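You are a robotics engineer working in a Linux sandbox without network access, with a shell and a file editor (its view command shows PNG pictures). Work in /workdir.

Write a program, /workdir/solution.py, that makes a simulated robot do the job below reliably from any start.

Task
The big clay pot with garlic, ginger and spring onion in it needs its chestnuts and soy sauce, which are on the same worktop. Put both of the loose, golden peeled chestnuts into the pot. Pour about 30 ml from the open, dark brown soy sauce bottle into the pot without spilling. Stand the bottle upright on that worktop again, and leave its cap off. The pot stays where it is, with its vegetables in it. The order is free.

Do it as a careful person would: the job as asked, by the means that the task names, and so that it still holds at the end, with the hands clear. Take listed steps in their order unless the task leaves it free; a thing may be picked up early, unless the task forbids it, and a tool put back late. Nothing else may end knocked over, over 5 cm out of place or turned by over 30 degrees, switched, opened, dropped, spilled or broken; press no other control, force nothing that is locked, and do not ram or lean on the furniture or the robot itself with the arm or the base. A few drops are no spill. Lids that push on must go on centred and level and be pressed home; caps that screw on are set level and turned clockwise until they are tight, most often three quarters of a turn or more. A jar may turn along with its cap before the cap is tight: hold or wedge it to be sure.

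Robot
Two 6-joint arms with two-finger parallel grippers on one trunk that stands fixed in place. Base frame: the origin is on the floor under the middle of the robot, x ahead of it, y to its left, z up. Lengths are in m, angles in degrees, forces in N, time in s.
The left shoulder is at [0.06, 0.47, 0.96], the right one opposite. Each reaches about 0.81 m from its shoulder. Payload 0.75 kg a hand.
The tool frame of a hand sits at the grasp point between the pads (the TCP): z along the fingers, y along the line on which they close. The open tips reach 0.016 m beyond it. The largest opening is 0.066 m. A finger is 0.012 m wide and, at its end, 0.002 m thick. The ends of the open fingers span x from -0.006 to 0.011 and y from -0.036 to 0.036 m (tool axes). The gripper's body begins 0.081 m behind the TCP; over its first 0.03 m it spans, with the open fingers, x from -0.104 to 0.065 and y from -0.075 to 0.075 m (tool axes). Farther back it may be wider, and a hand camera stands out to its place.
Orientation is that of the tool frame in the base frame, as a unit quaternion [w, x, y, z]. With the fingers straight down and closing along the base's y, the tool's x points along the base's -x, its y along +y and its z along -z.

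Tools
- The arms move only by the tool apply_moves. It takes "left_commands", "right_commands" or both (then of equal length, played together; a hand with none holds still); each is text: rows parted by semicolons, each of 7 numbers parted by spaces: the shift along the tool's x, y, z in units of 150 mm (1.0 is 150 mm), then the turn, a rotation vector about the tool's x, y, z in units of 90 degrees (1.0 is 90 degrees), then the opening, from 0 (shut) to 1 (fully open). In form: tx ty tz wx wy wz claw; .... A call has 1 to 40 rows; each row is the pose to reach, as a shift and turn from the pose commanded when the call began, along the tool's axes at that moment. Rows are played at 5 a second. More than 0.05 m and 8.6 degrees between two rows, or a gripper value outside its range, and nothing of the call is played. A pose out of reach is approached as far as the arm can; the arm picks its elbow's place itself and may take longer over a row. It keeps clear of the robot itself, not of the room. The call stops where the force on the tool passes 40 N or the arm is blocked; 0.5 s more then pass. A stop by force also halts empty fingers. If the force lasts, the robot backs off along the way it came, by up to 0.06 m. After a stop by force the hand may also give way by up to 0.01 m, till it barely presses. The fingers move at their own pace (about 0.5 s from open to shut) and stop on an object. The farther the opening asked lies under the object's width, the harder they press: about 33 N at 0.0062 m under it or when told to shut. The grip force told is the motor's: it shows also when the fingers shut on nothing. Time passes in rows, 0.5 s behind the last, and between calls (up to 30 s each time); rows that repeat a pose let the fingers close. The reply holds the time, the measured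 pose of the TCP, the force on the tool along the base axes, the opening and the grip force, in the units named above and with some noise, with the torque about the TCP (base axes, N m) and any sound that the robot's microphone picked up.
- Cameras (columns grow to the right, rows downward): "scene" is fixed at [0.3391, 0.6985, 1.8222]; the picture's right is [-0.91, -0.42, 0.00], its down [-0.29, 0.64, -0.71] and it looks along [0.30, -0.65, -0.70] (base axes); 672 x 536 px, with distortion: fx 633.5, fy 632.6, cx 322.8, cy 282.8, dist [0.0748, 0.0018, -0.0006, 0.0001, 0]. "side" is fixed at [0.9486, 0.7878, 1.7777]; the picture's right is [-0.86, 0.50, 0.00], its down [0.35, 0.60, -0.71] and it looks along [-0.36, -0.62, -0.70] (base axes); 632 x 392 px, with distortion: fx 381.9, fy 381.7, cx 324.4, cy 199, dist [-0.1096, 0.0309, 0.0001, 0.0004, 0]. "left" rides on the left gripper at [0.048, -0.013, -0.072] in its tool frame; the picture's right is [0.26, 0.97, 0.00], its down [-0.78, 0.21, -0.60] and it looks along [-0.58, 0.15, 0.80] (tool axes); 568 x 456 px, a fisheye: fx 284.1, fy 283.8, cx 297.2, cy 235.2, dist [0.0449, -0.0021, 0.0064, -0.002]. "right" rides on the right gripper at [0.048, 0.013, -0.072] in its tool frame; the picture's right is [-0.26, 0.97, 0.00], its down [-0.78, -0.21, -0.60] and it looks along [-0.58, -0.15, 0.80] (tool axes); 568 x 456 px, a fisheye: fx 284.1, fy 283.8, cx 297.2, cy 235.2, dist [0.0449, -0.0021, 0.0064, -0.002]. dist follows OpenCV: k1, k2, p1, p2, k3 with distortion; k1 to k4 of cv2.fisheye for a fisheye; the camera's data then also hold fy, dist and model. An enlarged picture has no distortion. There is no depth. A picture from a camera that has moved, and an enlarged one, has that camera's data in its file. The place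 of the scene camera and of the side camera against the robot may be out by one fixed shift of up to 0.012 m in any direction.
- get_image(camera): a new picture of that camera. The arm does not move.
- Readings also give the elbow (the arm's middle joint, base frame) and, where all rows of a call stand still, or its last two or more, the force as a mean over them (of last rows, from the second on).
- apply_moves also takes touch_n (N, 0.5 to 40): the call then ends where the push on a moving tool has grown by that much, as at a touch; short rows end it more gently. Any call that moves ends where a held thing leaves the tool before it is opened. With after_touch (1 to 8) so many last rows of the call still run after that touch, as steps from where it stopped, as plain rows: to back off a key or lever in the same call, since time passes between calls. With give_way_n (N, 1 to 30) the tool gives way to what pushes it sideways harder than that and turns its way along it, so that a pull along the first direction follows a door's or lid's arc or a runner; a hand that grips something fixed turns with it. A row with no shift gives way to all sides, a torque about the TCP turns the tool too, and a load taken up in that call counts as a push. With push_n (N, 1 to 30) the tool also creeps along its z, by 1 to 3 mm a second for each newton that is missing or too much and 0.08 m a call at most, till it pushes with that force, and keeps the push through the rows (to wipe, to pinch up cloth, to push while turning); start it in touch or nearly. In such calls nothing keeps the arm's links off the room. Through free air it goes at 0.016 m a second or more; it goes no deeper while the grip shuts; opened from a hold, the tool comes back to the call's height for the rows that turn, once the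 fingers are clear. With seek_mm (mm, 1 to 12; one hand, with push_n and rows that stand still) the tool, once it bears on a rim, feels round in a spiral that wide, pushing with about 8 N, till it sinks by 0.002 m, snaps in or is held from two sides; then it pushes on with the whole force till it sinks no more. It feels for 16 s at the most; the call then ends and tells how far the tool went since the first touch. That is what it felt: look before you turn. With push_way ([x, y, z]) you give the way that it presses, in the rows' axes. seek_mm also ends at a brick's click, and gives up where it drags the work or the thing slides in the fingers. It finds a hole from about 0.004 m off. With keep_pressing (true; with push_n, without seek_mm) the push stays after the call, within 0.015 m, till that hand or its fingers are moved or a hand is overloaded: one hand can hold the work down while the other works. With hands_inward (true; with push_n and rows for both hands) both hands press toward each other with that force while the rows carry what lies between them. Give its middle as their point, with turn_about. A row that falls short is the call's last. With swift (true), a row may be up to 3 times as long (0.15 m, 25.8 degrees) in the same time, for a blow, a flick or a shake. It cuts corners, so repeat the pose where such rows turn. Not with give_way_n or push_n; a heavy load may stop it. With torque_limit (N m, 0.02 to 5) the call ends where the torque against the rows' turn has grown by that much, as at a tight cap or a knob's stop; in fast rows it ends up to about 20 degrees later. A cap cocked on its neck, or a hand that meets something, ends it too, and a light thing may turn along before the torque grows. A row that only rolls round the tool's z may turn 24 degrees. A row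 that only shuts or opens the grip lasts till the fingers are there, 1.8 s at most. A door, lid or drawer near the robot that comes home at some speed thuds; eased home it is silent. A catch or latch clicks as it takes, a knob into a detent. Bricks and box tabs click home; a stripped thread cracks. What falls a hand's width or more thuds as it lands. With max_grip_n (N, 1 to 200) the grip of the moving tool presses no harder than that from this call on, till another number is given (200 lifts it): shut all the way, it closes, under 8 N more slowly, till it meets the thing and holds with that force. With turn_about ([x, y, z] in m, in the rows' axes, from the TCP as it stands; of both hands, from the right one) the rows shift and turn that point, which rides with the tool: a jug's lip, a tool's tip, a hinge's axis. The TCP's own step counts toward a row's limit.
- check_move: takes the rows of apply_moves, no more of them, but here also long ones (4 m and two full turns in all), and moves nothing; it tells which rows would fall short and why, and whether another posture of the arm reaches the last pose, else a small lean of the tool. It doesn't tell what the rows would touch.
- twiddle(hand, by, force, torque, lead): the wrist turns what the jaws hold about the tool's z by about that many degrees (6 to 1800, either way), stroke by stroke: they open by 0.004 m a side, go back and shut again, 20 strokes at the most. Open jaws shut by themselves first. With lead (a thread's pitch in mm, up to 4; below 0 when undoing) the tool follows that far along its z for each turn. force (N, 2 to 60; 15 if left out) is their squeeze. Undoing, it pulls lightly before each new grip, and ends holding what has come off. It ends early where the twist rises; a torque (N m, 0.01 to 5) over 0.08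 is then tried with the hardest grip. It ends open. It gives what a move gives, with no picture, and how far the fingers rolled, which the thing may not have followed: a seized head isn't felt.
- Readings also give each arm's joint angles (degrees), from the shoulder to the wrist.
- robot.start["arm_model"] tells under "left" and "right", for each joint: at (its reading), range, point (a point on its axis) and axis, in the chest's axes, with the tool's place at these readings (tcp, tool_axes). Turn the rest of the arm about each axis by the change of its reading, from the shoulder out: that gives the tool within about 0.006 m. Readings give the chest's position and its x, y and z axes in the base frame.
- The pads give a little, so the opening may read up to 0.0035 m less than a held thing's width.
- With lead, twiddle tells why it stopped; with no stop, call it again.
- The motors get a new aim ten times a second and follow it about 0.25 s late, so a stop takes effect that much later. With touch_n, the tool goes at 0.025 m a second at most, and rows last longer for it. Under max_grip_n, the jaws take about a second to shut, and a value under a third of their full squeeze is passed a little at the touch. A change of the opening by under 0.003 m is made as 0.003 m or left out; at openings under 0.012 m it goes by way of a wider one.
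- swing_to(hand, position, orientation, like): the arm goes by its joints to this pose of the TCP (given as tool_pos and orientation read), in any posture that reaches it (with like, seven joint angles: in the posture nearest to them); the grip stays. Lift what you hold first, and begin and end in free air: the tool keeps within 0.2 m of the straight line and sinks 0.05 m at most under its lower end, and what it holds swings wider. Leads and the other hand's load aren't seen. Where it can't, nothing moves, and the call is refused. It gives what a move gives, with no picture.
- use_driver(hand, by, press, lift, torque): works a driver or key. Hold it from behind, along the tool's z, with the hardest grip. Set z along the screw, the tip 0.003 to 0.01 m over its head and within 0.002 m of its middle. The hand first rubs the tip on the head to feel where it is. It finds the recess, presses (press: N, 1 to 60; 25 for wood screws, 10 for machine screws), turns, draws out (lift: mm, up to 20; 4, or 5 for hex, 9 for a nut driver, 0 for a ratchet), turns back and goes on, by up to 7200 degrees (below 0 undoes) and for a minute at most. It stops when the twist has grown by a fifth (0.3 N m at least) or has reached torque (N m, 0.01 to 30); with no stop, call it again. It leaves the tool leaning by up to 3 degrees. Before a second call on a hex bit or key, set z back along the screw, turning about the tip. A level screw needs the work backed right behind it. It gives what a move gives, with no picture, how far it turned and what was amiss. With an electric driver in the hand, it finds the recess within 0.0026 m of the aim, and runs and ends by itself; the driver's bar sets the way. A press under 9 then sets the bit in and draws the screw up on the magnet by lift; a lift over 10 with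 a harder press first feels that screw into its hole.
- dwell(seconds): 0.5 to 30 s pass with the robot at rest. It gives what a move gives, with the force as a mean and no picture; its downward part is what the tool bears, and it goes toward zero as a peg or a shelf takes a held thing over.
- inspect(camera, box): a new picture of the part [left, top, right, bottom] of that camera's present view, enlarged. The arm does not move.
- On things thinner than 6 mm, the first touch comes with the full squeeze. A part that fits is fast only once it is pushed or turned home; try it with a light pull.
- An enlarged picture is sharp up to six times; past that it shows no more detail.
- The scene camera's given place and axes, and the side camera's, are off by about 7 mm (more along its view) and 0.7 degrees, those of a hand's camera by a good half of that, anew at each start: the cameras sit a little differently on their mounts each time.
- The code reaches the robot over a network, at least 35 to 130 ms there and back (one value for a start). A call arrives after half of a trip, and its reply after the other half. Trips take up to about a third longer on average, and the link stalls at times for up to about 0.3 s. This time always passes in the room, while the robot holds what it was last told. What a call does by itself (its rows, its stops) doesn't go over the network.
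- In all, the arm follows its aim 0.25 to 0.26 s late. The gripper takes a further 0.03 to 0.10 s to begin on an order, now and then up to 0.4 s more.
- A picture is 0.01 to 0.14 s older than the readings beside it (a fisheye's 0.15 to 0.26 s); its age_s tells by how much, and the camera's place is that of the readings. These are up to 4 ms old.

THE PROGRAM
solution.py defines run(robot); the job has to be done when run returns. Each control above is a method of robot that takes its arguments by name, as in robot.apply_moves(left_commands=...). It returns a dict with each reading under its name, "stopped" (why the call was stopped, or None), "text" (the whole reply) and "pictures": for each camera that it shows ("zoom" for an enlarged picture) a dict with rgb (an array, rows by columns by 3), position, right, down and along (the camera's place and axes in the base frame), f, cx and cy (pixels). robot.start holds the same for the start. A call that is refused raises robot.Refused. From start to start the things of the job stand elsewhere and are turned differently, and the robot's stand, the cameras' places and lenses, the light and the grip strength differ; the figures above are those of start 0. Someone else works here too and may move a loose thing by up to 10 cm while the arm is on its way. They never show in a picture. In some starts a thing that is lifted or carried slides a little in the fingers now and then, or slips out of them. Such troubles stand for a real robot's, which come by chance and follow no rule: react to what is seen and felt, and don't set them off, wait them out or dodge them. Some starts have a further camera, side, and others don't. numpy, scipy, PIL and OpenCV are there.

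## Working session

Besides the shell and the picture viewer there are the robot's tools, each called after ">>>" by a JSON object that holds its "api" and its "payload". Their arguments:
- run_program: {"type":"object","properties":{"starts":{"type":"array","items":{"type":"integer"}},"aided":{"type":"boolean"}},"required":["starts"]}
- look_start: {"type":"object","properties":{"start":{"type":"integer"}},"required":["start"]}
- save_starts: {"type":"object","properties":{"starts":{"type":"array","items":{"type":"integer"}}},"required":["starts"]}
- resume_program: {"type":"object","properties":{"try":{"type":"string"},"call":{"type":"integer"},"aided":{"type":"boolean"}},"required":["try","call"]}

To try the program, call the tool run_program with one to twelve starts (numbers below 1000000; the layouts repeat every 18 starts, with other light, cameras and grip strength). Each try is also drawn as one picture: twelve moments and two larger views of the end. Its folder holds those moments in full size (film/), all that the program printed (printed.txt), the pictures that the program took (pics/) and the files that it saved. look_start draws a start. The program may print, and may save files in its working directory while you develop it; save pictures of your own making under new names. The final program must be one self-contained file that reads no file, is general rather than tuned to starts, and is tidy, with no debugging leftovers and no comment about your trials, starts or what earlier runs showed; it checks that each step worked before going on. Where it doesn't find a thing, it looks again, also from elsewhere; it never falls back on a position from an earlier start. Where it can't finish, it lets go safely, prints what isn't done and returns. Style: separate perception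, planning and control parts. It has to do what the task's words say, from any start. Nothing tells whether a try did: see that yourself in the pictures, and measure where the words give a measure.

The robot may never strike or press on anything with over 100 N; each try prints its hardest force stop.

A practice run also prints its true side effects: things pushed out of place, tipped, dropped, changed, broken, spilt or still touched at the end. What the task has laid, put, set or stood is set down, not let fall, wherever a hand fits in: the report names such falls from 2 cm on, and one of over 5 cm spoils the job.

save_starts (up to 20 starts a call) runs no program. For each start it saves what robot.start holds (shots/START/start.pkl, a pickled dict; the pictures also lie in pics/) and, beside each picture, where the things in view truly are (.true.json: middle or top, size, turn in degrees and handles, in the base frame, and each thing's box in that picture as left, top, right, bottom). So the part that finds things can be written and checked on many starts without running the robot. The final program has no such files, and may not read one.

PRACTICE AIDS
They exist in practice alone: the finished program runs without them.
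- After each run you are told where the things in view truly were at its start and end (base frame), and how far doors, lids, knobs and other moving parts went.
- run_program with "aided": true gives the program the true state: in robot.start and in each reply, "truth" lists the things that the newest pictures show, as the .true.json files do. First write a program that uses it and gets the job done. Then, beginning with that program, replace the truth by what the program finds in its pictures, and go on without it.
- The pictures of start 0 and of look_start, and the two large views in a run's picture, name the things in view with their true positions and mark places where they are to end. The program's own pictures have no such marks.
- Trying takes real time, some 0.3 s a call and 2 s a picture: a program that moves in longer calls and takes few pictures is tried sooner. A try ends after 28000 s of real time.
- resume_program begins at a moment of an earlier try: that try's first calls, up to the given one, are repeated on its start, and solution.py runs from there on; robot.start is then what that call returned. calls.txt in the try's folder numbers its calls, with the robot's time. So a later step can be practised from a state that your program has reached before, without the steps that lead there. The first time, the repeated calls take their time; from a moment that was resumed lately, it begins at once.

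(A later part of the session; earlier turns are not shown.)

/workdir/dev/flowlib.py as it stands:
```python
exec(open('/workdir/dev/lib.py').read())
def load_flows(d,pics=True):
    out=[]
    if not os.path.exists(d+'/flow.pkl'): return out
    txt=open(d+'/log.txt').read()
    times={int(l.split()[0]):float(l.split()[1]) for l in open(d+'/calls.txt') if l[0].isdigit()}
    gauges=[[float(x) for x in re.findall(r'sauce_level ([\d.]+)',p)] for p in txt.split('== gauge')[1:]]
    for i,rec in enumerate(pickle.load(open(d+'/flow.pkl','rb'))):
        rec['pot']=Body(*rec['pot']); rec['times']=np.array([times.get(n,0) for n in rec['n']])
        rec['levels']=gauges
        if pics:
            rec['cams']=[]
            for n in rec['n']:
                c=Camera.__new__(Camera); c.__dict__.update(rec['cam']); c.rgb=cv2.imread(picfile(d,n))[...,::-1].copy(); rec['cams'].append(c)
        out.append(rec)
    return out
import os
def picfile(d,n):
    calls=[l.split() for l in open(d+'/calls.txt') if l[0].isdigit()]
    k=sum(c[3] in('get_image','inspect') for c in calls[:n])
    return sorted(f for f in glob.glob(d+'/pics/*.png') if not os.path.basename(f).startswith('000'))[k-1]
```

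```bash
cd /workdir && cat src/3_plan.py src/4_ctrl.py
```

```text
PAD = 0.0025                               # tool x of the pads' middle
NUT_IN_HAND = np.array([PAD, 0.0, 0.011])
NUT_HANDED = np.array([PAD, 0.0, 0.006])   # from another hand it is taken a little deeper
LENS = np.array([0.048, 0.0, -0.072])
GRIP_HEIGHT = 0.078                        # where the bottle is held, over its foot
POT_SECTION = [(0, 9), (75, 9), (87, 15), (110, 35), (125, 60), (135, 85), (145, 98), (156, 98),
               (155, 85), (142, 45), (115, 10), (95, 0), (0, 0)]     # radius, height in mm
HANDLE_SECTION = [(150, 80), (178, 84), (178, 110), (150, 105)]


def distance_map(*sections):
    """Signed distance from a round thing, by height (rows) and radius (columns) in mm."""
    solid = np.zeros((500, 800), np.uint8)
    for section in sections:
        cv2.fillPoly(solid, [np.array(section, np.int32)], 1)
    return (cv2.distanceTransform(1 - solid, cv2.DIST_L2, 5)
            - cv2.distanceTransform(solid, cv2.DIST_L2, 5)) / 1000


BOWL, BOWL_WITH_HANDLES = distance_map(POT_SECTION), distance_map(POT_SECTION, HANDLE_SECTION)


def gap_to_pot(points, pot, shape=BOWL_WITH_HANDLES):
    offset = (points - pot.foot) * 1000
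    return shape[np.clip(offset[:, 2], 0, 499).astype(int),
                 np.clip(np.hypot(offset[:, 0], offset[:, 1]), 0, 799).astype(int)].min()


def finger_points(opening):
    """Points on the outside of the fingers (tool frame)."""
    sections = ((0.016, -0.003, 0.008, 0.002), (0.0, -0.006, 0.012, 0.007),
                (-0.024, -0.01, 0.018, 0.015), (-0.055, -0.02, 0.03, 0.024))
    return np.array([[x, sign * (opening / 2 + thick), z] for z, low, high, thick in sections
                     for x in (low, high) for sign in (-1, 1)])


def palm_points(side):
    """Points on the outside of a gripper's rail, camera, bracket and wrist (tool frame)."""
    lens = 0.013 if side == "right" else -0.013
    boxes = (((-0.02, 0.025), (-0.075, -0.04, 0, 0.04, 0.075), (-0.078, -0.1)),
             ((0.045, 0.066), (lens - 0.016, lens + 0.016), (-0.07, -0.097)),
             ((-0.06, -0.11), (-0.03, 0.03), (-0.085, -0.13)),
             ((-0.033, 0, 0.033), (-0.033, 0, 0.033), (-0.12, -0.14, -0.16, -0.18, -0.2)))
    return np.array([[x, y, z] for xs, ys, zs in boxes for x in xs for y in ys for z in zs])


def hand_points(side, opening):
    return np.vstack([finger_points(opening), palm_points(side)])


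def survey_pose(kin, inward):
    """High over an arm's own side of the worktop, `inward` degrees toward the other arm."""
    return kin.in_plane(kin.shoulder + heading(kin.inward * inward) * 0.4 + UP * 0.31, 60)


def raised(kin, p, z):
    """A pose at height z over p, or nearer the shoulder where p is too far out for that."""
    reach = min(np.linalg.norm((p - kin.shoulder)[:2]), 0.66)
    return kin.steepest(at_height(kin.shoulder + heading(kin.azimuth(p)) * reach, z), 65)


def plan_nut_grasp(kin, nut, opening, others, pot):
    """Tool axes that take a chestnut from above, clear of the pot and the other one."""
    best, best_merit = None, -np.inf
    for swivel in range(-75, 76, 15):
        for pitch in range(70, 34, -5):
            axes = tool_axes(kin.azimuth(nut) + swivel, pitch)
            way = [pose_with(NUT_IN_HAND, nut, axes).backed(d) for d in (0, 0.03, 0.06, 0.1)]
            stretch = max(kin.extension(pose) for pose in way)
            if stretch > kin.STRETCH:
                continue
            points = np.vstack([pose.to_base(hand_points(kin.side, opening)) for pose in way])
            gap = min([gap_to_pot(points, pot) - 0.008]
                      + [np.linalg.norm(points - other, axis=1).min() - 0.019 for other in others])
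            merit = (min(gap, 0.014) + 2 * min(gap, 0) - 2 * max(stretch - kin.EASY - 0.005, 0)
                     + 0.0002 * pitch - 0.00004 * abs(swivel))
            if gap > -0.006 and merit > best_merit:
                best, best_merit = axes, merit
    return best


def plan_pot_view(kin, pot, back):
    return kin.steepest(pot.foot - heading(kin.azimuth(pot.foot)) * back + UP * 0.28, 47)


def plan_nut_release(kin, pot, taken):
    """The pose that sets a chestnut on the pot's floor, away from `taken`, and its clearance."""
    ahead = heading(kin.azimuth(pot.foot))
    best, best_merit = None, -np.inf
    for along in np.arange(-0.04, 0.021, 0.01):
        for aside in (-0.026, 0.026):
            spot = ahead * along + np.cross(UP, ahead) * aside
            if any(np.linalg.norm(spot - other) < 0.044 for other in taken):
                continue
            for height in np.arange(0.033, 0.06, 0.004):
                place = pot.foot + spot + UP * height
                axes = kin.steepest(place - ahead * 0.007 + UP * 0.007, 65, kin.FAR).R
                pose = pose_with(NUT_IN_HAND, place, axes)
                gap = gap_to_pot(pose.to_base(palm_points(kin.side)), pot, BOWL)
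                merit = 2 * min(gap, 0.009) + 0.2 * gap - height
                if merit > best_merit:
                    best, best_merit = (pose, spot, gap), merit
    return best


def plan_way_in(kin, pot, goal):
    """Two poses on the way to a goal in the pot: over the rim, and just short of the goal."""
    back = -heading(kin.azimuth(goal.p))
    return (kin.steepest(at_height(goal.p + back * 0.04, pot.foot[2] + 0.15), 60, kin.FAR),
            kin.steepest(goal.p + UP * 0.04 + back * 0.01, 65, kin.FAR))


def plan_hand_over(giver, taker, pot):
    """Poses in which two hands meet crosswise over the pot, tips toward each other."""
    place = np.array([pot.foot[0] - 0.085, pot.foot[1] / 2, pot.foot[2] + 0.3])
    pairs = [(pose_with(NUT_IN_HAND, place, tool_axes(giver.inward * yaw, 5, giver.inward * 90)),
              pose_with(NUT_HANDED, place, tool_axes(taker.inward * (144 - yaw), 5)))
             for yaw in range(64, 81, 2)]
    return min(pairs, key=lambda pair: max(giver.extension(pair[0]), taker.extension(pair[1])))


def plan_bottle_search(kin, pot, tile):
    """Middles of the tiles of worktop on an arm's side of the pot that the arm can reach."""
    feet = [pot.foot + [x, -kin.inward * y, 0] for x in np.arange(-0.14, 0.3, tile)
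            for y in np.arange(0, 0.6, tile)]
    return [foot for foot in feet if np.linalg.norm(foot - pot.foot) > RIM_RADIUS
            and np.linalg.norm(foot - kin.shoulder) < 0.8]


def bottle_pose(kin, bottle, swivel, pitch, back=-0.005, height=GRIP_HEIGHT):
    """A pose that faces a standing bottle, `back` before its axis and `height` over its foot."""
    yaw = kin.azimuth(bottle.foot) + swivel
    return pose_with([PAD, 0, 0], bottle.foot + UP * height - heading(yaw) * back,
                     tool_axes(yaw, pitch))


def plan_bottle_grasp(kin, bottle, pot):
    """Swivel and pitch of a grasp from the side that keeps the hand clear of the pot."""
    best, best_merit = None, -np.inf
    for swivel in (0, 15, 25, 35, 45):
        for pitch in (15, 22, 30):
            way = [bottle_pose(kin, bottle, kin.inward * swivel, pitch, back)
                   for back in np.arange(-0.005, 0.09, 0.015)]
            gap = gap_to_pot(np.vstack([pose.to_base(hand_points(kin.side, FULL_OPENING))
                                        for pose in way]), pot)
            merit = min(gap, 0.008) - 0.00015 * (swivel + 2 * pitch) - 0.003 * bool(swivel)
            if kin.extension(way[0]) < kin.FAR and gap > -0.002 and merit > best_merit:
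                best, best_merit = (kin.inward * swivel, pitch), merit
    return best


def plan_level_view(kin, bottle, height):
    """As steeply over the bottle as may be, with its foot still in the hand camera's view."""
    ahead = heading(kin.azimuth(bottle.foot))
    for back in np.arange(0.065, 0.2, 0.005):
        pose = kin.steepest(bottle.foot - ahead * back + UP * height, 68)
        x, _, z = pose.to_tool(bottle.foot - ahead * 0.027) - LENS
        if np.degrees(np.arctan2(x, z)) < 9:
            break
    return pose


def plan_carry(kin, grip):
    """High enough over the pose of the grip for the bottle's foot to clear the pot."""
    yaw = bearing(grip.R[:, 2])
    for back in np.arange(0, 0.1, 0.01):
        pose = Pose(grip.p + UP * 0.16 - heading(yaw) * back, tool_axes(yaw, 30))
        if kin.extension(pose) < 0.56:
            break
    return pose


def plan_stand(kin, held, grip):
    """The pose that stands the bottle upright where it was, however it now sits in the hand."""
    axes = turn_between(grip.pose.R @ held.axis, UP) @ grip.pose.R
    return pose_with(held.foot, grip.bottle.foot, axes)


def tilt_of(pose, held):
    return angle_between(pose.R @ held.axis, UP)


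def plan_pour(kin, held, pot, tilt, height):
    """The pose that tilts the held bottle over the pot by a roll, with the hand at `height`."""
    ahead = heading(kin.azimuth(pot.foot))
    rolled = [Pose(None, tool_axes(bearing(ahead) - kin.inward * 30, 18, -kin.inward * roll))
              for roll in np.arange(0, 125, 0.5)]
    level, wanted = (min(rolled, key=lambda pose: abs(tilt_of(pose, held) - angle))
                     for angle in (85, tilt))
    mouth = level.R @ (held.foot + held.axis * BOTTLE_HEIGHT)
    for short in np.arange(0.035, 0.066, 0.005):
        spot = pot.foot - ahead * short - at_height(level.R @ held.axis, 0) * 0.02
        pose = Pose(at_height(spot - mouth, pot.foot[2] + height), wanted.R)
        if kin.extension(pose) < 0.555:
            break
    return pose


def plan_stream_view(kin, pot):
    return kin.in_plane(pot.foot - heading(kin.azimuth(pot.foot)) * 0.27 + UP * 0.215, 31)


def volume_kept(tilt):
    """How much sauce a bottle keeps when it stays at this tilt."""
    step, lean = 0.001, np.radians(min(tilt, 89.9))
    heights = np.arange(0.0015, BOTTLE_HEIGHT, step)
    radii = np.interp(heights, BOTTLE_WALL[:, 1], BOTTLE_WALL[:, 0]) - 0.0011
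    depth = (BOTTLE_HEIGHT - heights) / np.tan(lean) - radii[-1]
    wet = np.arccos(np.clip(-depth / radii, -1, 1))
    return 1e6 * step * (radii ** 2 * (wet - np.sin(wet) * np.cos(wet))).sum()


def tilt_keeping(volume):
    tilts = np.arange(89.9, 55, -0.5)
    return np.interp(volume, [volume_kept(tilt) for tilt in tilts], tilts)


def volume_at(level):
    return 1e6 * np.pi * SAUCE_RADIUS ** 2 * (level - 0.001)


# ======================================================================================
# Control
# ======================================================================================

class Arm:
    """One arm: `aim` is the pose it was told, `pose` its reading put right by what it has seen."""

    def __init__(self, robot, side):
        self.robot, self.side = robot, side
        self.kin = Kinematics(robot.start, side)
        self.tilt = np.eye(3)              # how the hand lies against its reading, about the wrist
        self.mount_error, self.mount_score = np.zeros(3), 0.0
        self.pot = None                    # the pot as this arm last saw it
        self.read(robot.start)
        self.home = self.pose
        self.adopt_reading()
        self.opening = min(self.width, FULL_OPENING)

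    def read(self, reply):
        self.reply = reply
        w, x, y, z = reply[self.side + "_orientation"]
        self.reading = Pose(np.array(reply[self.side + "_tool_pos"]),
                            Rotation.from_quat([x, y, z, w]).as_matrix())
        self.width = reply[self.side + "_grip_width"]
        mirror = 1 if self.side == "right" else -1
        angles = np.radians(reply[self.side + "_joint angles"])
        self.q_read = angles[[0, 1, 3, 4, 5, 6]] * [mirror, 1, 1, mirror, 1, mirror]
        return reply

    @property
    def pose(self):
        return self.kin.about_wrist(self.reading, self.tilt)

    def adopt_reading(self):
        self.aim, self.q = self.reading, self.kin.joints(self.reading, self.q_read)

    def send(self, joint_rows, **options):
        """Sends joint rows as tool rows; returns why they were stopped, if they were."""
        for first in range(0, len(joint_rows), 40):
            batch = joint_rows[first:first + 40]
            poses = [self.kin.pose(q) for q in batch]
            rows = [np.r_[self.aim.to_tool(pose.p) / 0.15,
                          Rotation.from_matrix(self.aim.R.T @ pose.R).as_rotvec() / (np.pi / 2),
                          self.opening / FULL_OPENING] for pose in poses]
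            text = ";".join(" ".join("%.5f" % v for v in row) for row in rows)
            reply = self.read(self.robot.apply_moves(**{self.side + "_commands": text}, **options))
            if reply["stopped"]:
                self.adopt_reading()
                return reply["stopped"]
            self.aim, self.q = poses[-1], batch[-1]
        return None

    def play(self, joint_rows, **options):
        """Plays joint rows to their end, or raises Trouble."""
        for _ in range(4):
            stopped = self.send(joint_rows, **options)
            if not stopped:
                return
            # With the elbow nearly straight, the joints' friction alone reads as a great force.
            if "force" not in stopped or self.q_read[2] > np.radians(55):
                break
            nearest = np.abs(np.array(joint_rows) - self.q).sum(1).argmin()
            rejoin = self.kin.path(self.q, [self.kin.pose(joint_rows[nearest])], 0.008, 3.0)
            joint_rows = [*rejoin, *joint_rows[nearest + 1:]]
        raise Trouble("the %s arm %s" % (self.side, stopped))

    def follow(self, *aims, step=0.035, swing=7.0):
        self.play(self.kin.path(self.q, aims, step, swing))

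    def calmed(self, aim, goal):
        """A straight wrist would whirl round to follow a small turn out of the arm's plane."""
        if abs(self.kin.swivel(goal)) < 0.5 and abs(self.kin.joints(aim, self.q)[4]) < 0.45:
            return Pose(aim.p, turn(-UP * np.radians(self.kin.swivel(aim))) @ aim.R)
        return aim

    def move(self, *goals, **pace):
        self.follow(*(self.calmed(self.kin.about_wrist(goal, self.tilt.T), goal)
                      for goal in goals), **pace)

    def correction(self, goal, gain=1.0):
        """The aim that makes up for the difference between the hand's pose and a goal."""
        pose = self.pose
        p = self.aim.p + gain * (goal.p - pose.p)
        p[2] = max(p[2], self.reading.p[2] + goal.p[2] - pose.p[2] - 0.009)    # never lean down
        return self.calmed(Pose(p, self.aim.R @ pose.R.T @ goal.R), goal)

    def settle(self, goal, within=0.002, tries=4, step=0.015):
        """Steps toward a goal till the soft joints have really got there; returns the miss."""
        gain, miss = 1.0, np.linalg.norm(goal.p - self.pose.p)
        for _ in range(tries):
            self.follow(self.correction(goal, gain), step=step, swing=4.0)
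            before, miss = miss, np.linalg.norm(goal.p - self.pose.p)
            if miss < within:
                break
            gain = 1.8 if 0.6 * before < miss < 0.008 else 1.0
        return miss

    def set_down(self, goal):
        """Sinks toward a goal, and a little past it, till what the hand holds bears on something."""
        for _ in range(24):
            above = self.pose.p[2] - goal.p[2]
            if self.reading.p[2] - self.aim.p[2] > 0.009 or above < -0.012:
                return
            aim = self.correction(goal, 0.5) if above > 0.008 else self.aim
            self.follow(Pose(at_height(aim.p, self.aim.p[2] - 0.007), aim.R), step=0.008)
        raise Trouble("the %s hand does not get down" % self.side)

    def nudge(self, shift, step=0.015):
        self.follow(self.calmed(self.aim.shifted(shift), self.aim), step=step)

    def set_jaws(self, opening, force=None):
        self.opening = float(np.clip(opening, 0, FULL_OPENING))
        self.play([self.q], **({"max_grip_n": force} if force else {}))

    def roll(self, angle, rows=1):
        """Turns the last joint alone."""
        self.play([self.q + np.r_[np.zeros(5), np.radians(angle) * row / rows]
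                   for row in range(1, rows + 1)])

    def view(self, picture):
        camera = Camera(picture)
        camera.position = camera.position + self.reading.R @ self.mount_error
        camera.swing(self.reading.backed(self.kin.HAND).p, self.tilt)
        return camera

    def look(self):
        return self.view(self.robot.get_image(camera=self.side)["pictures"][self.side])

    def enlarge(self, camera, points):
        """An enlarged picture of the part of this hand's view that holds the points."""
        reply = self.robot.inspect(camera=self.side, box=camera.box(points))
        return self.view(reply["pictures"]["zoom"])

    def look_and_calibrate(self):
        """A picture; till that is sure, it also measures the camera's place by the open fingertips."""
        camera = self.look()
        if self.mount_score < 0.75 and self.width > FULL_OPENING - 0.001:
            camera.position = camera.position - self.pose.R @ self.mount_error
            error, score = mount_error(camera, self.pose, self.width)
            if score > max(self.mount_score, 0.5):
                self.mount_error, self.mount_score = error, score
            camera.position = camera.position + self.pose.R @ self.mount_error
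        return camera

    def level(self, body, camera):
        """Takes a standing thing's axis for the true vertical; returns the thing as it then lies."""
        extra, wrist = turn_between(body.axis, UP), self.reading.backed(self.kin.HAND).p
        self.tilt = extra @ self.tilt
        camera.swing(wrist, extra)
        return Body(wrist + extra @ (body.foot - wrist), UP)


class FlowMeter:
    """Keeps count of the sauce poured, in two ways that have different errors.

    One adds up the drops that a hand at rest sees fall.  The other takes from the first of
    them the tilt at which the sauce runs over, and works out what more tilt has freed since.
    """

    MOVE_TIME, STOP_TIME = 0.72, 0.3       # s: of a move of one row, and till a stream is stopped
    ML_PER_DEGREE, DRAIN_TIME = 14.5, 3.0
    FIRST_ML, STEADY_FLOW = 6.0, 1.9

    def __init__(self, watcher, mouth):
        self.watcher, self.wide = watcher, watcher.look()
        self.box = [at_height(mouth, watcher.pot.foot[2]) + [x, y, z]
                    for x in (-0.05, 0.05) for y in (-0.05, 0.05) for z in (0.02, 0.15)]
        self.stream = StreamWatch(self.glance(), watcher.pot, mouth)
        self.times, self.flows, self.moves = [], [], 0
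        self.brims = np.arange(50, 100, 0.02)      # tilts at which the sauce may run over,
        self.drained = np.zeros_like(self.brims)   # what has run out for each of them,
        self.brim = -1                             # and the index of the one that fits
        self.seen = 0.0
        self.amount = 0.0                  # with what will still fall if the pour is stopped now

    @property
    def running(self):
        return self.seen > self.FIRST_ML

    def glance(self):
        return self.watcher.enlarge(self.wide, self.box)

    def period(self, now):
        """The time from picture to picture; only the replies to moves tell the robot's time."""
        if not self.times:
            return 0.12
        watching = now - self.times[0] - self.moves * self.MOVE_TIME
        return max(watching / (len(self.times) + self.moves - 1), 0.03)

    def count(self, time, flow, tilt):
        if self.times:
            span = max(time - self.times[-1], 0)
            freed = np.maximum(self.ML_PER_DEGREE * (tilt - self.brims) - self.drained, 0)
            self.drained += freed * (1 - np.exp(-span / self.DRAIN_TIME))
            was_running = self.running
            self.seen += span * (flow + self.flows[-1]) / 2
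            if not was_running:
                self.brim = np.abs(self.drained - self.seen).argmin()
        self.times.append(time)
        self.flows.append(flow)

    def watch(self, now, tilt, enough):
        """Watches after a move till there is `enough`, or the stream thins out."""
        period = self.period(now)
        second = int(np.clip(round(1 / period), 4, 16))
        self.moves += 1
        for count in range(1, 8 * second):
            self.count(now + count * period, self.stream.flow(self.glance()), tilt)
            flow = np.mean(self.flows[-second:])
            self.amount = 0.4 * self.seen + 0.6 * self.drained[self.brim] + flow * self.STOP_TIME
            if self.amount > enough or count >= second and flow < self.STEADY_FLOW:
                break
```

```bash
cd /workdir && ls runs | tail -5; ls runs/027* ; cat dev/trace.py dev/nopour.py dev/s.py
```

```text
027_start2007
027_start2008
027_start2009
027_start2010
027_start2011
runs/027_start2000:
calls.txt
film
film.png
log.txt
pics
printed.txt
solution.py

runs/027_start2001:
calls.txt
film
film.png
log.txt
pics
printed.txt
solution.py

runs/027_start2002:
calls.txt
film
film.png
log.txt
pics
printed.txt
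solution.py

runs/027_start2003:
calls.txt
film
film.png
log.txt
pics
printed.txt
solution.py

runs/027_start2004:
calls.txt
film
film.png
log.txt
pics
printed.txt
solution.py

runs/027_start2005:
calls.txt
film
film.png
log.txt
pics
printed.txt
solution.py

runs/027_start2006:
calls.txt
film
film.png
log.txt
pics
printed.txt
solution.py

runs/027_start2007:
calls.txt
film
film.png
log.txt
pics
printed.txt
solution.py

runs/027_start2008:
calls.txt
film
film.png
log.txt
pics
printed.txt
solution.py

runs/027_start2009:
calls.txt
film
film.png
log.txt
pics
printed.txt
solution.py

runs/027_start2010:
calls.txt
film
film.png
log.txt
pics
printed.txt
solution.py

runs/027_start2011:
calls.txt
film
film.png
log.txt
pics
printed.txt
solution.py


# ---- development tracing (not part of the solution) ----
import time as _time, re as _re
_S={'text':{},'t0':_time.time(),'n':0,'t':0,'seen':[]}
def _fmt(x):
    if isinstance(x,Body): return 'Body(%s ax %s)'%(np.round(x.foot,4),np.round(np.degrees(x.axis[:2]),1)) if x.axis[2]>.9 else 'Body(%s %s)'%(np.round(x.foot,4),np.round(x.axis,3))
    if isinstance(x,Pose): return 'Pose(%s y%.0f p%.0f)'%(np.round(x.p,4),bearing(x.R[:,2]),np.degrees(np.arcsin(-x.R[2,2])))
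    if isinstance(x,Blob): return 'Blob(%s %s)'%(np.round(x.radii,4),x.clean)
    if isinstance(x,(tuple,list)): return '('+', '.join(_fmt(v) for v in x)+')'
    if isinstance(x,np.ndarray) and x.shape==(3,3): return 'axes(y%.0f p%.0f)'%(bearing(x[:,2]),np.degrees(np.arcsin(-x[2,2])))
    if isinstance(x,(np.ndarray,float,np.floating)): return str(np.round(x,4))
    if isinstance(x,Arm): return x.side
    if isinstance(x,Camera): return 'cam'
    return str(x)
def log(*a):
    with open('log.txt','a') as f: f.write(' '.join(_fmt(x) for x in a)+'\n')
def _wrap(name):
    f=globals()[name]
    def g(*a,**k):
        t=_time.process_time(); r=f(*a,**k); log('   ',name,r,'(%.1fs)'%(_time.process_time()-t) if _time.process_time()-t>.5 else ''); return r
    globals()[name]=g
for _n in 'refind_pot refind_held find_pot find_bottle refind_bottle sauce_level mount_error find_nuts locate_nut nut_blob plan_nut_release plan_bottle_grasp'.split(): _wrap(_n)
def _wrapm(cls,name,enter=True,leave=False):
    f=getattr(cls,name)
    def g(self,*a,**k):
        if enter: log('==',name,*[x for x in a if not isinstance(x,list)][:4],'wall %d'%(_time.time()-_S['t0']))
        r=f(self,*a,**k)
        if leave: log('   ',name,'->',r)
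        return r
    setattr(cls,name,g)
for _c,_ns in ((Worktop,'survey park'),(Chestnuts,'pick take hand_over lay_down let_go'),(Sauce,'gauge serve grasp lift pour stand')):
    for _n in _ns.split(): _wrapm(_c,_n)
import pickle as _pk
_sw,_th,_up=StreamWatch.__init__,StreamWatch.flow,FlowMeter.watch
def _sw2(self,camera,pot,spot):
    _sw(self,camera,pot,spot); _S.setdefault('flows',[]).append(dict(pot=tuple(pot),spot=spot,cam=dict(camera.__dict__,rgb=None),n=[_S['n']],t=[],tilt=[],m=[]))
def _th2(self,camera):
    r=_th(self,camera); f=_S['flows'][-1]; f['n'].append(_S['n']); f['m'].append(r); return r
def _up2(self,time,*most):
    f=_S['flows'][-1]; k=len(f['m']); f.setdefault('k',[]).append(k); _S['quiet']=True; _up(self,time,*most); r=self.amount; _S['quiet']=False; f['t'].append(time); f['tilt'].append(_S['T']); f['total']=_S['sauce'].poured
    log('    seen %.1f model %.1f'%(self.seen,self.drained[self.brim]),'burst %.1f max %.2f n%d poured %.1f'%(r,max(f['m'][k:]),len(f['m'])-k,_S['sauce'].poured),'veg z',_S.pop('vz','')); f['times']=self.times; _pk.dump(_S['flows'],open('flow.pkl','wb'))
StreamWatch.__init__,StreamWatch.flow,FlowMeter.watch=_sw2,_th2,_up2
_lev=Arm.level
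def _level(self,body,camera):
    r=_lev(self,body,camera); log('    level',self,r,'tilt',np.round(np.degrees(Rotation.from_matrix(self.tilt).as_rotvec()),1),'in tool',np.round(self.pose.to_tool(r.foot+UP*.078)*1000,1)); return r
Arm.level=_level
_tilt_of=tilt_of
_play=Arm.send
def _p(self,rows,**k):
    try: return _play(self,rows,**k)
    finally:
        if _S.get('sauce') and _S['sauce'].held: _S['T']=tilt_of(self.pose,_S['sauce'].held)
        r=_S['last']; e=np.degrees(Rotation.from_matrix(self.aim.R.T@self.reading.R).as_rotvec())
        log(' #%d t%.1f'%(_S['n'],r['t']),self.side[0],'n%d'%len(rows),self.pose,'err',np.round((self.reading.p-self.aim.p)*1000),np.round(e,1),'F',np.round(r[self.side+'_contact_force']),'w',self.width,'g%.0f'%r[self.side+'_gripper_force'],'q',np.round(np.degrees(self.q_read)).astype(int),*(['T%.2f'%tilt_of(self.pose,_S['sauce'].held)] if _S.get('sauce') and _S['sauce'].held and _S['sauce'].holds(self) else []),r['stopped'] or '')
Arm.send=_p
class _Robot:
    def __init__(s,r): s._r=r; s.start=r.start; s.Refused=r.Refused
    def __getattr__(s,n):
        f=getattr(s._r,n)
        def g(**k):
            r=f(**k); _S['n']+=1; _S['last']=r if 't' in r else _S.get('last')
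            if n in('get_image','inspect'):
                tr=[(t['name'][:9],t['centre'],t.get('tilt','')) for t in r.get('truth',[]) if t["name"] in("peeled chestnut","soy sauce bottle","clay pot")]
                for t in r.get('truth',[]):
                    if t['name'][:3] in('gar','gin','spr'): _S['vz']=max(_S.get('vz',0),t['centre'][2])
                new=[t for t in tr if t not in _S['seen']]; _S['seen']+=new
                if not _S.get('quiet'): log(' #%d'%_S['n'],n,k.get('camera'),*([str(new).replace("'","")] if new else []))
            else:
                extra=[l for l in r['text'].split('\n') if l.strip() and not _re.match(r'(t|left_[a-z_ ]+|right_[a-z_ ]+|chest [a-z]+): |\w+ joints allow',l)]
                extra=[l[:300] for l in extra if _S['text'].setdefault(_re.sub(r'[-0-9.]+','',l),[]).append(1) or len(_S['text'][_re.sub(r'[-0-9.]+','',l)])<7]
                if extra: log('   TEXT',*extra)
            return r
        return g
_si=Sauce.__init__
def _si2(self,w): _si(self,w); _S['sauce']=self
Sauce.__init__=_si2
_run=run
_print=print
def print(*a): log('PRINT',*a); _print(*a)
def run(robot):
    try: _run(_Robot(robot))
    except Exception as e:
        import traceback; log(traceback.format_exc()); _print('CRASH',repr(e))

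# ---- development only: everything but the pour ----
class FlowMeter:
    amount=30.0
    def __init__(s,*a): pass
Sauce.tip=staticmethod(lambda *a,**k:None)
Sauce.dose=lambda *a:None
_gauge=Sauce.gauge
Sauce.gauge=lambda s,arm,bottle:(s.see(arm,bottle,.03)[0] if 0 else bottle,None) if s.poured else _gauge(s,arm,bottle)
# s.py RUN... : one summary per try
exec(open('/workdir/dev/flowlib.py').read())
for d in sorted(sum([glob.glob('/workdir/runs/'+a+'*') for a in sys.argv[1:]],[])):
    if not os.path.exists(d+'/log.txt'): continue
    txt=open(d+'/log.txt').read(); print(d[14:],' '.join(m[1] for m in re.finditer(r'== (pick|hand_over|lay_down|let_go|gauge|grasp|pour|park)',txt)))
    for p in txt.split('== gauge')[1:]:
        lv=re.findall(r'sauce_level (\S+)',p); out='   gauge '+'/'.join('%.1f'%volume_at(float(x)) if x!='None' else x for x in lv)
        good=[float(x) for x in lv if x!='None']; e=tilt_keeping(volume_at(good[-1])) if good else 0
        b=re.findall(r'T([\d.]+) *\n(?:   TEXT.*\n)?\s+(?:seen \S+ model \S+ )?burst ([\d.]+) max ([\d.]+) n(\d+) poured ([\d.]+) veg z ?([\d.]*)',p); k=next((i for i,x in enumerate(b) if float(x[1])>0.1),len(b))
        if b: out+=' | '+' '.join("%.1f:%s"%(float(x[0])-e,x[1]) for x in b[max(k-1,0):])+' drymax %.2f'%max([float(x[2]) for x in b[:k]]+[0])
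        if b: out+=' '+(re.findall(r'seen \S+ model \S+',p) or [''])[-1]
        print(out)
    for l in re.findall(r'(?:PRINT|TEXT) .*',txt): print('   ',l[:170])
```

```bash
cd /workdir && python3 dev/s.py 027 2>&1 | cut -c1-220 | grep -v "gauge [0-9N]" ; for s in 2000 2001 2003; do echo == $s; cat runs/027_start$s/printed.txt; done
```

```text
027_start2000 pick hand_over lay_down pick hand_over lay_down gauge grasp gauge grasp pour park
    TEXT stopped in row 6 (right hand): the held thing left the tool; the commanded pose is now the measured one
    PRINT sauce: the right arm stopped in row 6 (right hand): the held thing left the tool; the commanded pose is now the measured one
    PRINT about 30 ml of sauce poured
    PRINT Done.
027_start2001 pick lay_down pick lay_down gauge grasp pour park
    TEXT stops so far: 1, the hardest at 40 N stopped in row 5 (right hand): the force on the tool passed its limit at 40 N (the readings are from after the stop); the comman
    TEXT stops so far: 1, the hardest at 40 N
    TEXT stops so far: 1, the hardest at 40 N
    TEXT stops so far: 1, the hardest at 40 N
    TEXT stops so far: 1, the hardest at 40 N
    TEXT stops so far: 1, the hardest at 40 N
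    PRINT about 30 ml of sauce poured
    PRINT Done.
027_start2002 pick lay_down pick lay_down gauge grasp pour park
    PRINT about 30 ml of sauce poured
    PRINT Done.
027_start2003 pick lay_down pick lay_down gauge grasp gauge grasp pour park
    PRINT sauce: the bottle slid down in the fingers
    PRINT about 29 ml of sauce poured
    PRINT Done.
027_start2004 pick lay_down pick lay_down gauge grasp pour park
    PRINT about 30 ml of sauce poured
    PRINT Done.
027_start2005 pick lay_down pick lay_down gauge grasp pour park
    PRINT about 30 ml of sauce poured
    PRINT Done.
027_start2006 pick lay_down pick lay_down let_go gauge grasp pour park
    PRINT about 30 ml of sauce poured
    PRINT Done.
027_start2007 pick lay_down pick lay_down gauge grasp pour park
    PRINT about 30 ml of sauce poured
    PRINT Done.
027_start2008 pick lay_down pick lay_down gauge grasp pour park
    PRINT about 30 ml of sauce poured
    PRINT Done.
027_start2009 pick lay_down pick lay_down gauge grasp pour park
    PRINT about 30 ml of sauce poured
    PRINT Done.
027_start2010 pick lay_down pick lay_down gauge grasp pour park
    PRINT about 30 ml of sauce poured
    PRINT Done.
027_start2011 pick hand_over lay_down pick hand_over lay_down gauge grasp pour park
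    PRINT about 30 ml of sauce poured
    PRINT Done.
== 2000
sauce: the right arm stopped in row 6 (right hand): the held thing left the tool; the commanded pose is now the measured one
about 30 ml of sauce poured
Done.
== 2001
about 30 ml of sauce poured
Done.
== 2003
sauce: the bottle slid down in the fingers
about 29 ml of sauce poured
Done.
```

```bash
cd /workdir && awk '/== grasp/{f=1} f' runs/027_start2000/log.txt | cut -c1-230 | head -110
```

```text
== grasp right Body([ 0.6322 -0.3502  0.9053] ax [0. 0.]) wall 806
 #113 get_image right
    mount_error ([-0.0008 -0.0003 -0.0054], 0.6962) 
    refind_bottle (Body([ 0.6372 -0.3502  0.9103] ax [-1.  -0.3]), 0.7246) 
    level right Body([ 0.6296 -0.3527  0.9076] ax [0. 0.]) tilt [-5.  -2.1  0.1] in tool [  4.3   3.1 179.8]
    plan_bottle_grasp (0, 15) 
 #114 t158.3 r n8 Pose([ 0.5376 -0.3741  1.0382] y11 p47) err [  4.  -1. -11.] [0.2 1.8 0.2] F [16.  2.  3.] w 0.066 g0 q [ 11   0 104   7  33  -2] 
 #115 get_image right
    mount_error ([-0.0018  0.0001 -0.005 ], 0.6496) 
    refind_bottle (Body([ 0.6291 -0.3538  0.9109] ax [-1.  -2.1]), 0.7404) 
    level right Body([ 0.6244 -0.3637  0.9056] ax [0. 0.]) tilt [-7.1 -1.1  0.2] in tool [-33.2  -0.6  98.8]
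 #116 t161.7 r n11 Pose([ 0.537  -0.3666  1.0006] y11 p13) err [ 2. -2.  3.] [ 0.3 -0.2  0.1] F [ 2. -2.  6.] w 0.066 g0 q [ 13   4 131   2 -32   6] 
 #117 t163.1 r n4 Pose([ 0.5397 -0.3782  0.9857] y11 p15) err [-0.  0.  3.] [-0.2 -0.3 -0.5] F [-5.  1.  3.] w 0.066 g0 q [ 11   5 131  -4 -31  10] 
 #118 get_image right
    mount_error ([-0.0021  0.0002 -0.0051], 0.8751) 
    refind_bottle (Body([ 0.6276 -0.363   0.9061] ax [ 0.8 -0.5]), 0.6881) (0.6s)
    level right Body([ 0.6293 -0.3641  0.9094] ax [0. 0.]) tilt [-7.5 -1.9  0.1] in tool [-21.6  -3.1  87.4]
 #119 t165.7 r n6 Pose([ 0.5846 -0.3729  0.9866] y10 p15) err [-1.  0. -0.] [ 0.  -0.  -0.4] F [-13.  -2.   0.] w 0.066 g0 q [ 11  12 121  -4 -27  11] 
 #120 t166.5 r n1 Pose([ 0.586  -0.3726  0.9873] y10 p15) err [-1. -0. -3.] [ 0.4  0.4 -0.1] F [-11.  -1.   0.] w 0.066 g0 q [ 11  12 120  -4 -26  11] 
 #121 t167.3 r n1 Pose([ 0.5854 -0.3709  0.9867] y11 p16) err [-2.  1. -7.] [ 0.1  1.1 -0.1] F [-9. -1. -3.] w 0.066 g0 q [ 11  12 120  -5 -26  12] 
 #122 get_image right
    refind_bottle (Body([ 0.6282 -0.3597  0.911 ] ax [-0.1 -0. ]), 0.7152) 
    level right Body([ 0.6279 -0.3598  0.9105] ax [0. 0.]) tilt [-7.6 -1.8  0.2] in tool [-14.1   3.   41.8]
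 #123 t169.8 r n6 Pose([ 0.6327 -0.3612  0.997 ] y9 p14) err [-2. -2. -2.] [ 0.4  0.5 -0.3] F [-13.  -4.   2.] w 0.066 g0 q [ 11  18 109   0 -22   8] 
 #124 t170.7 r n1 Pose([ 0.6338 -0.3588  0.9915] y10 p15) err [-2. -2. -1.] [ 0.2  0.3 -0. ] F [-12.  -3.   4.] w 0.066 g0 q [ 12  19 109   0 -22   8] 
 #125 get_image right [(soy sauce, [0.624, -0.329, 1.004], 0)]
    refind_bottle (Body([ 0.6326 -0.3523  0.9106] ax [ 0.3 -0.7]), 0.6535) 
    level right Body([ 0.6332 -0.3539  0.911 ] ax [0. 0.]) tilt [-8.3 -2.   0.1] in tool [2.8 5.7 0.9]
 #126 t172.6 r n1 Pose([ 0.6345 -0.3574  0.9918] y10 p15) err [-1. -0. -1.] [-0.1  0.5 -0.4] F [-14.  -2.   2.] w 0.0506 g24 q [ 12  19 108   0 -22   8] 
== lift right (Body([ 0.6332 -0.3539  0.911 ] ax [0. 0.]), Pose([ 0.6345 -0.3574  0.9918] y10 p15), Pose([ 0.6342 -0.3503  0.9918] y12 p15), 0, 15) wall 901
 #127 t174.8 r n8 Pose([ 0.6368 -0.3585  1.0199] y9 p18) err [  1.   0. -33.] [0.3 3.6 0. ] F [  2.   1. -14.] w 0.0506 g24 q [ 12  16 105  -1 -12  10] T3.16 
 #128 get_image right [(soy sauce, [0.628, -0.333, 1.033], 3)]
    refind_held (Body([0.0776 0.0015 0.0189] [-0.968 -0.017 -0.252]), 0.6701) (2.2s)
   TEXT stopped in row 6 (right hand): the held thing left the tool; the commanded pose is now the measured one
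 #129 t179.3 r n12 Pose([ 0.6524 -0.3605  1.0738] y9 p23) err [0. 0. 0.] [0. 0. 0.] F [ 4. -1.  1.] w 0.0209 g24 q [11 14 92  7  7  1] T8.37 stopped in row 6 (right hand): the held thing left the tool; the commanded pose is now th
== stand right (Body([ 0.6332 -0.3539  0.911 ] ax [0. 0.]), Pose([ 0.6345 -0.3574  0.9918] y10 p15), Pose([ 0.6342 -0.3503  0.9918] y12 p15), 0, 15) wall 934
 #130 get_image right [(soy sauce, [0.632, -0.337, 1.007], 1)]
    refind_held (Body([ 0.1212 -0.0004  0.1001] [-0.77   0.001 -0.638]), 0.3627) (1.8s)
 #131 t184.1 r n11 Pose([ 0.6397 -0.3536  1.0751] y10 p7) err [ 7. -8. 62.] [ 0.3 -7.9 -1.3] F [18.  2. 29.] w 0.0211 g23 q [ 12  13 104   4 -20   2] T7.98 
 #132 t185.7 r n5 Pose([ 0.6338 -0.3543  1.0724] y11 p13) err [ 6. -5. 69.] [-0.8 -9.2 -1.6] F [ 0. -3. 26.] w 0.0217 g24 q [ 12  11 103  -5 -11  13] T1.33 
 #133 t186.9 r n1 Pose([ 0.6313 -0.3562  1.0152] y10 p21) err [ 2. -3. 12.] [ 0.3 -1.5 -0.1] F [0. 1. 6.] w 0.0658 g0 q [ 12  15 104  -6  -8  15] 
 #134 t189.1 r n8 Pose([ 0.5532 -0.37    0.9842] y11 p16) err [ 3.  1. -7.] [-0.   0.6 -0. ] F [13.  4. -5.] w 0.0656 g0 q [ 12   7 127  -4 -29  12] 
 #135 t191.5 r n9 Pose([ 0.5385 -0.3748  1.0422] y11 p46) err [  2.  -1. -11.] [0.5 0.7 0.2] F [ 1. -1. -8.] w 0.0656 g0 q [ 11   0 105  11  32  -3] 
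PRINT sauce: the right arm stopped in row 6 (right hand): the held thing left the tool; the commanded pose is now the measured one
 #136 t193.5 r n7 Pose([ 0.5351 -0.3747  1.1442] y11 p64) err [-3.  0.  4.] [-0.  -0.6 -0.1] F [-17.  -3. -11.] w 0.0656 g0 q [11 10 65  8 80  2] 
== survey right 22 wall 1003
 #137 t195.7 r n8 Pose([ 0.4346 -0.3175  1.2628] y21 p61) err [ 4.  3. -8.] [0.5 0.6 0.2] F [ 2. -0. -8.] w 0.0 g19 q [22  1 53  6 95  6] 
 #138 get_image right [(soy sauce, [0.63, -0.332, 1.004], 0)]
    find_pot (Body([ 0.6459 -0.1448  0.8875] ax [1.8 4.4]), 0.7251) 
    level right Body([ 0.6631 -0.1031  0.9153] ax [0. 0.]) tilt [-3.8 -3.8 -0.1] in tool [-84.3  89.5 388.7]
    find_bottle (Body([ 0.6552 -0.3513  0.9046] ax [ 0.3 -1.6]), 0.731) (0.9s)
 #139 t199.1 r n7 Pose([ 0.4898 -0.2081  1.2036] y30 p46) err [-2. -1.  8.] [ 0.6 -1.2  0.1] F [1. 0. 7.] w 0.0 g19 q [32  4 69  3 65  2] 
 #140 get_image right
    find_pot (Body([ 0.6563 -0.0944  0.9097] ax [ 0.3 -1.9]), 0.7347) 
    level right Body([ 0.6585 -0.1086  0.9054] ax [0. 0.]) tilt [-5.7 -4.1 -0. ] in tool [  6.7  11.5 294.4]
== gauge right Body([ 0.6552 -0.3513  0.9046] ax [0. 0.]) wall 1045
 #141 t201.9 r n8 Pose([ 0.5778 -0.366   1.1779] y11 p58) err [-4. -0.  3.] [ 0.1 -0.6 -0.3] F [-20.  -3. -15.] w 0.066 g0 q [11 18 48  5 85  3] 
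 #142 get_image right
    refind_bottle (Body([ 0.6576 -0.3593  0.9126] ax [-1.2  0. ]), 0.7086) 
    level right Body([ 0.6486 -0.3589  0.9089] ax [0. 0.]) tilt [-5.6 -2.9  0. ] in tool [ 31.8  -8.1 200.4]
 #143 inspect right
    sauce_level 0.072 
 #144 t203.4 r n1 Pose([ 0.5807 -0.3712  1.1591] y11 p62) err [-4. -0.  5.] [-0.1 -1.   0.2] F [-20.  -4. -14.] w 0.066 g0 q [11 20 48  5 86  3] 
 #145 get_image right
    refind_bottle (Body([ 0.6495 -0.3579  0.9072] ax [-0.5  0.2]), 0.6849) 
    level right Body([ 0.6456 -0.3561  0.9058] ax [0. 0.]) tilt [-5.4 -2.4  0.1] in tool [ 20.3   0.5 186.2]
 #146 inspect right
    sauce_level 0.072 
== serve right Body([ 0.6456 -0.3561  0.9058] ax [0. 0.]) wall 1083
 #147 t206.5 l n8 Pose([0.4963 0.0572 1.1748] y-43 p44) err [ -0.  -3. -11.] [-0.4  1.3  0.3] F [-17.  16. -14.] w 0.0658 g0 q [-44  24  46   0  65  -1] 
 #148 get_image left
    find_pot (Body([ 0.6387 -0.0779  0.9066] ax [ 0.3 -0.2]), 0.8556) 
    level left Body([ 0.641  -0.0793  0.9088] ax [0. 0.]) tilt [ 0.5 -1.5  0. ] in tool [ -1.4  -2.6 273.6]
 #149 t209.2 l n8 Pose([0.4504 0.1012 1.1006] y-43 p34) err [  5.  -5. -23.] [0.  3.1 0.6] F [ 12. -11.   3.] w 0.0658 g0 q [-44   3  96   0  26  -1] 
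 #150 get_image left
    refind_pot (Body([ 0.644  -0.0774  0.9083] ax [-0.2 -0. ]), 0.8309) 
    level left Body([ 0.6429 -0.0777  0.9074] ax [0. 0.]) tilt [ 0.5 -1.3  0. ] in tool [-52.9   0.9 282.1]
== grasp right Body([ 0.6456 -0.3561  0.9058] ax [0. 0.]) wall 1114
 #151 get_image right
    refind_bottle (Body([ 0.646  -0.3553  0.909 ] ax [-0.2  0. ]), 0.676) 
    level right Body([ 0.6444 -0.3551  0.9084] ax [0. 0.]) tilt [-5.4 -2.2  0.1] in tool [ 18.7   1.4 183.6]
    plan_bottle_grasp (0, 15) 
 #152 t212.2 r n8 Pose([ 0.5497 -0.3757  1.0426] y11 p46) err [ 2. -1. -8.] [0.3 0.9 0.5] F [16.  2.  3.] w 0.066 g0 q [ 11   2 102   7  33  -2] 
 #153 get_image right
    refind_bottle (Body([ 0.6443 -0.3571  0.9127] ax [-1.3 -1.6]), 0.6961) (0.6s)
    level right Body([ 0.6378 -0.365   0.9062] ax [0. 0.]) tilt [-7.  -0.9  0.2] in tool [-31.5  -1.  102.8]
 #154 t215.7 r n11 Pose([ 0.5535 -0.3674  1.0029] y11 p13) err [ 2. -1.  9.] [ 0.1 -0.9  0.2] F [ 4. -1.  6.] w 0.066 g0 q [ 12   6 127   0 -30   7] 
 #155 t217.1 r n4 Pose([ 0.5547 -0.3772  0.987 ] y11 p15) err [2. 2. 9.] [-0.1 -1.4 -0.2] F [0. 2. 5.] w 0.066 g0 q [ 11   7 128  -3 -31   9] 
 #156 get_image right
    refind_bottle (Body([ 0.6397 -0.3636  0.9061] ax [ 0.9 -0.7]), 0.6905) (0.7s)
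    level right Body([ 0.6418 -0.3651  0.9101] ax [0. 0.]) tilt [-7.7 -1.8  0.1] in tool [-19.   -3.4  85. ]
 #157 t219.4 r n5 Pose([ 0.5955 -0.3769  0.9862] y8 p16) err [-1. -1.  4.] [ 0.  -0.6  0.1] F [-13.  -3.   1.] w 0.066 g0 q [ 11  13 118   0 -25   8] 
 #158 t220.4 r n1 Pose([ 0.5977 -0.3745  0.9906] y9 p15) err [-2. -3.  4.] [ 0.3 -0.4  0.3] F [-10.  -3.   3.] w 0.066 g0 q [ 11  13 118   0 -25   8] 
 #159 get_image right
    refind_bottle (Body([ 0.6417 -0.3611  0.9119] ax [-0.5 -0. ]), 0.6898) 
    level right Body([ 0.6406 -0.3611  0.9099] ax [0. 0.]) tilt [-7.7 -1.3  0.1] in tool [-10.9   6.7  43.5]
 #160 t222.7 r n6 Pose([ 0.6462 -0.36    0.9906] y9 p15) err [-1. -3.  5.] [ 0.1 -0.4  0.1] F [-14.  -3.   0.] w 0.066 g0 q [ 11  21 106   0 -22   8] 
 #161 get_image right
    refind_bottle (Body([ 0.6394 -0.3559  0.908 ] ax [ 0.1 -0.5]), 0.6413) 
    level right Body([ 0.6396 -0.3571  0.908 ] ax [0. 0.]) tilt [-8.2 -1.4  0.1] in tool [ 6.   4.4 -4.7]
 #162 t224.6 r n1 Pose([ 0.647  -0.3585  0.991 ] y9 p15) err [-1. -1.  5.] [ 0.  -0.5 -0.3] F [-4. -2.  4.] w 0.0492 g24 q [ 11  21 105   0 -22   7] T0.11 
== lift right (Body([ 0.6396 -0.3571  0.908 ] ax [0. 0.]), Pose([ 0.647  -0.3585  0.991 ] y9 p15), Pose([ 0.6465 -0.3508  0.9862] y11 p15), 0, 15) wall 1189
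 #163 t226.8 r n8 Pose([ 0.6482 -0.3601  1.0181] y9 p18) err [  0.  -1. -28.] [0.4 2.5 0.1] F [  2.  -1. -14.] w 0.0487 g23 q [ 11  18 102   0 -12   8] T3.00 
 #164 get_image right [(soy sauce, [0.631, -0.336, 1.031], 2)]
    refind_held (Body([0.0817 0.0008 0.0123] [-0.963 -0.001 -0.268]), 0.6377) (1.9s)
 #165 t232.0 r n12 Pose([ 0.6539 -0.3623  1.1484] y9 p30) err [  6.   1. -30.] [0.6 2.5 0.2] F [  1.   1. -12.] w 0.0487 g23 q [11 14 74  5 32  4] T14.47 
 #166 get_image right [(soy sauce, [0.641, -0.34, 1.164], 14)]
    refind_held (Body([0.0819 0.0008 0.0115] [-0.964  0.001 -0.265]), 0.6609) (1.8s)
== pour right left wall 1224
 #167 t237.9 r n17 Pose([ 0.6633 -0.2424  1.1553] y1 p16) err [-2. -3. -4.] [-0.1  0.7  0.6] F [-17. -11.  -8.] w 0.0487 g23 q [ 29  22  69 -55  29  11] T54.38 
```

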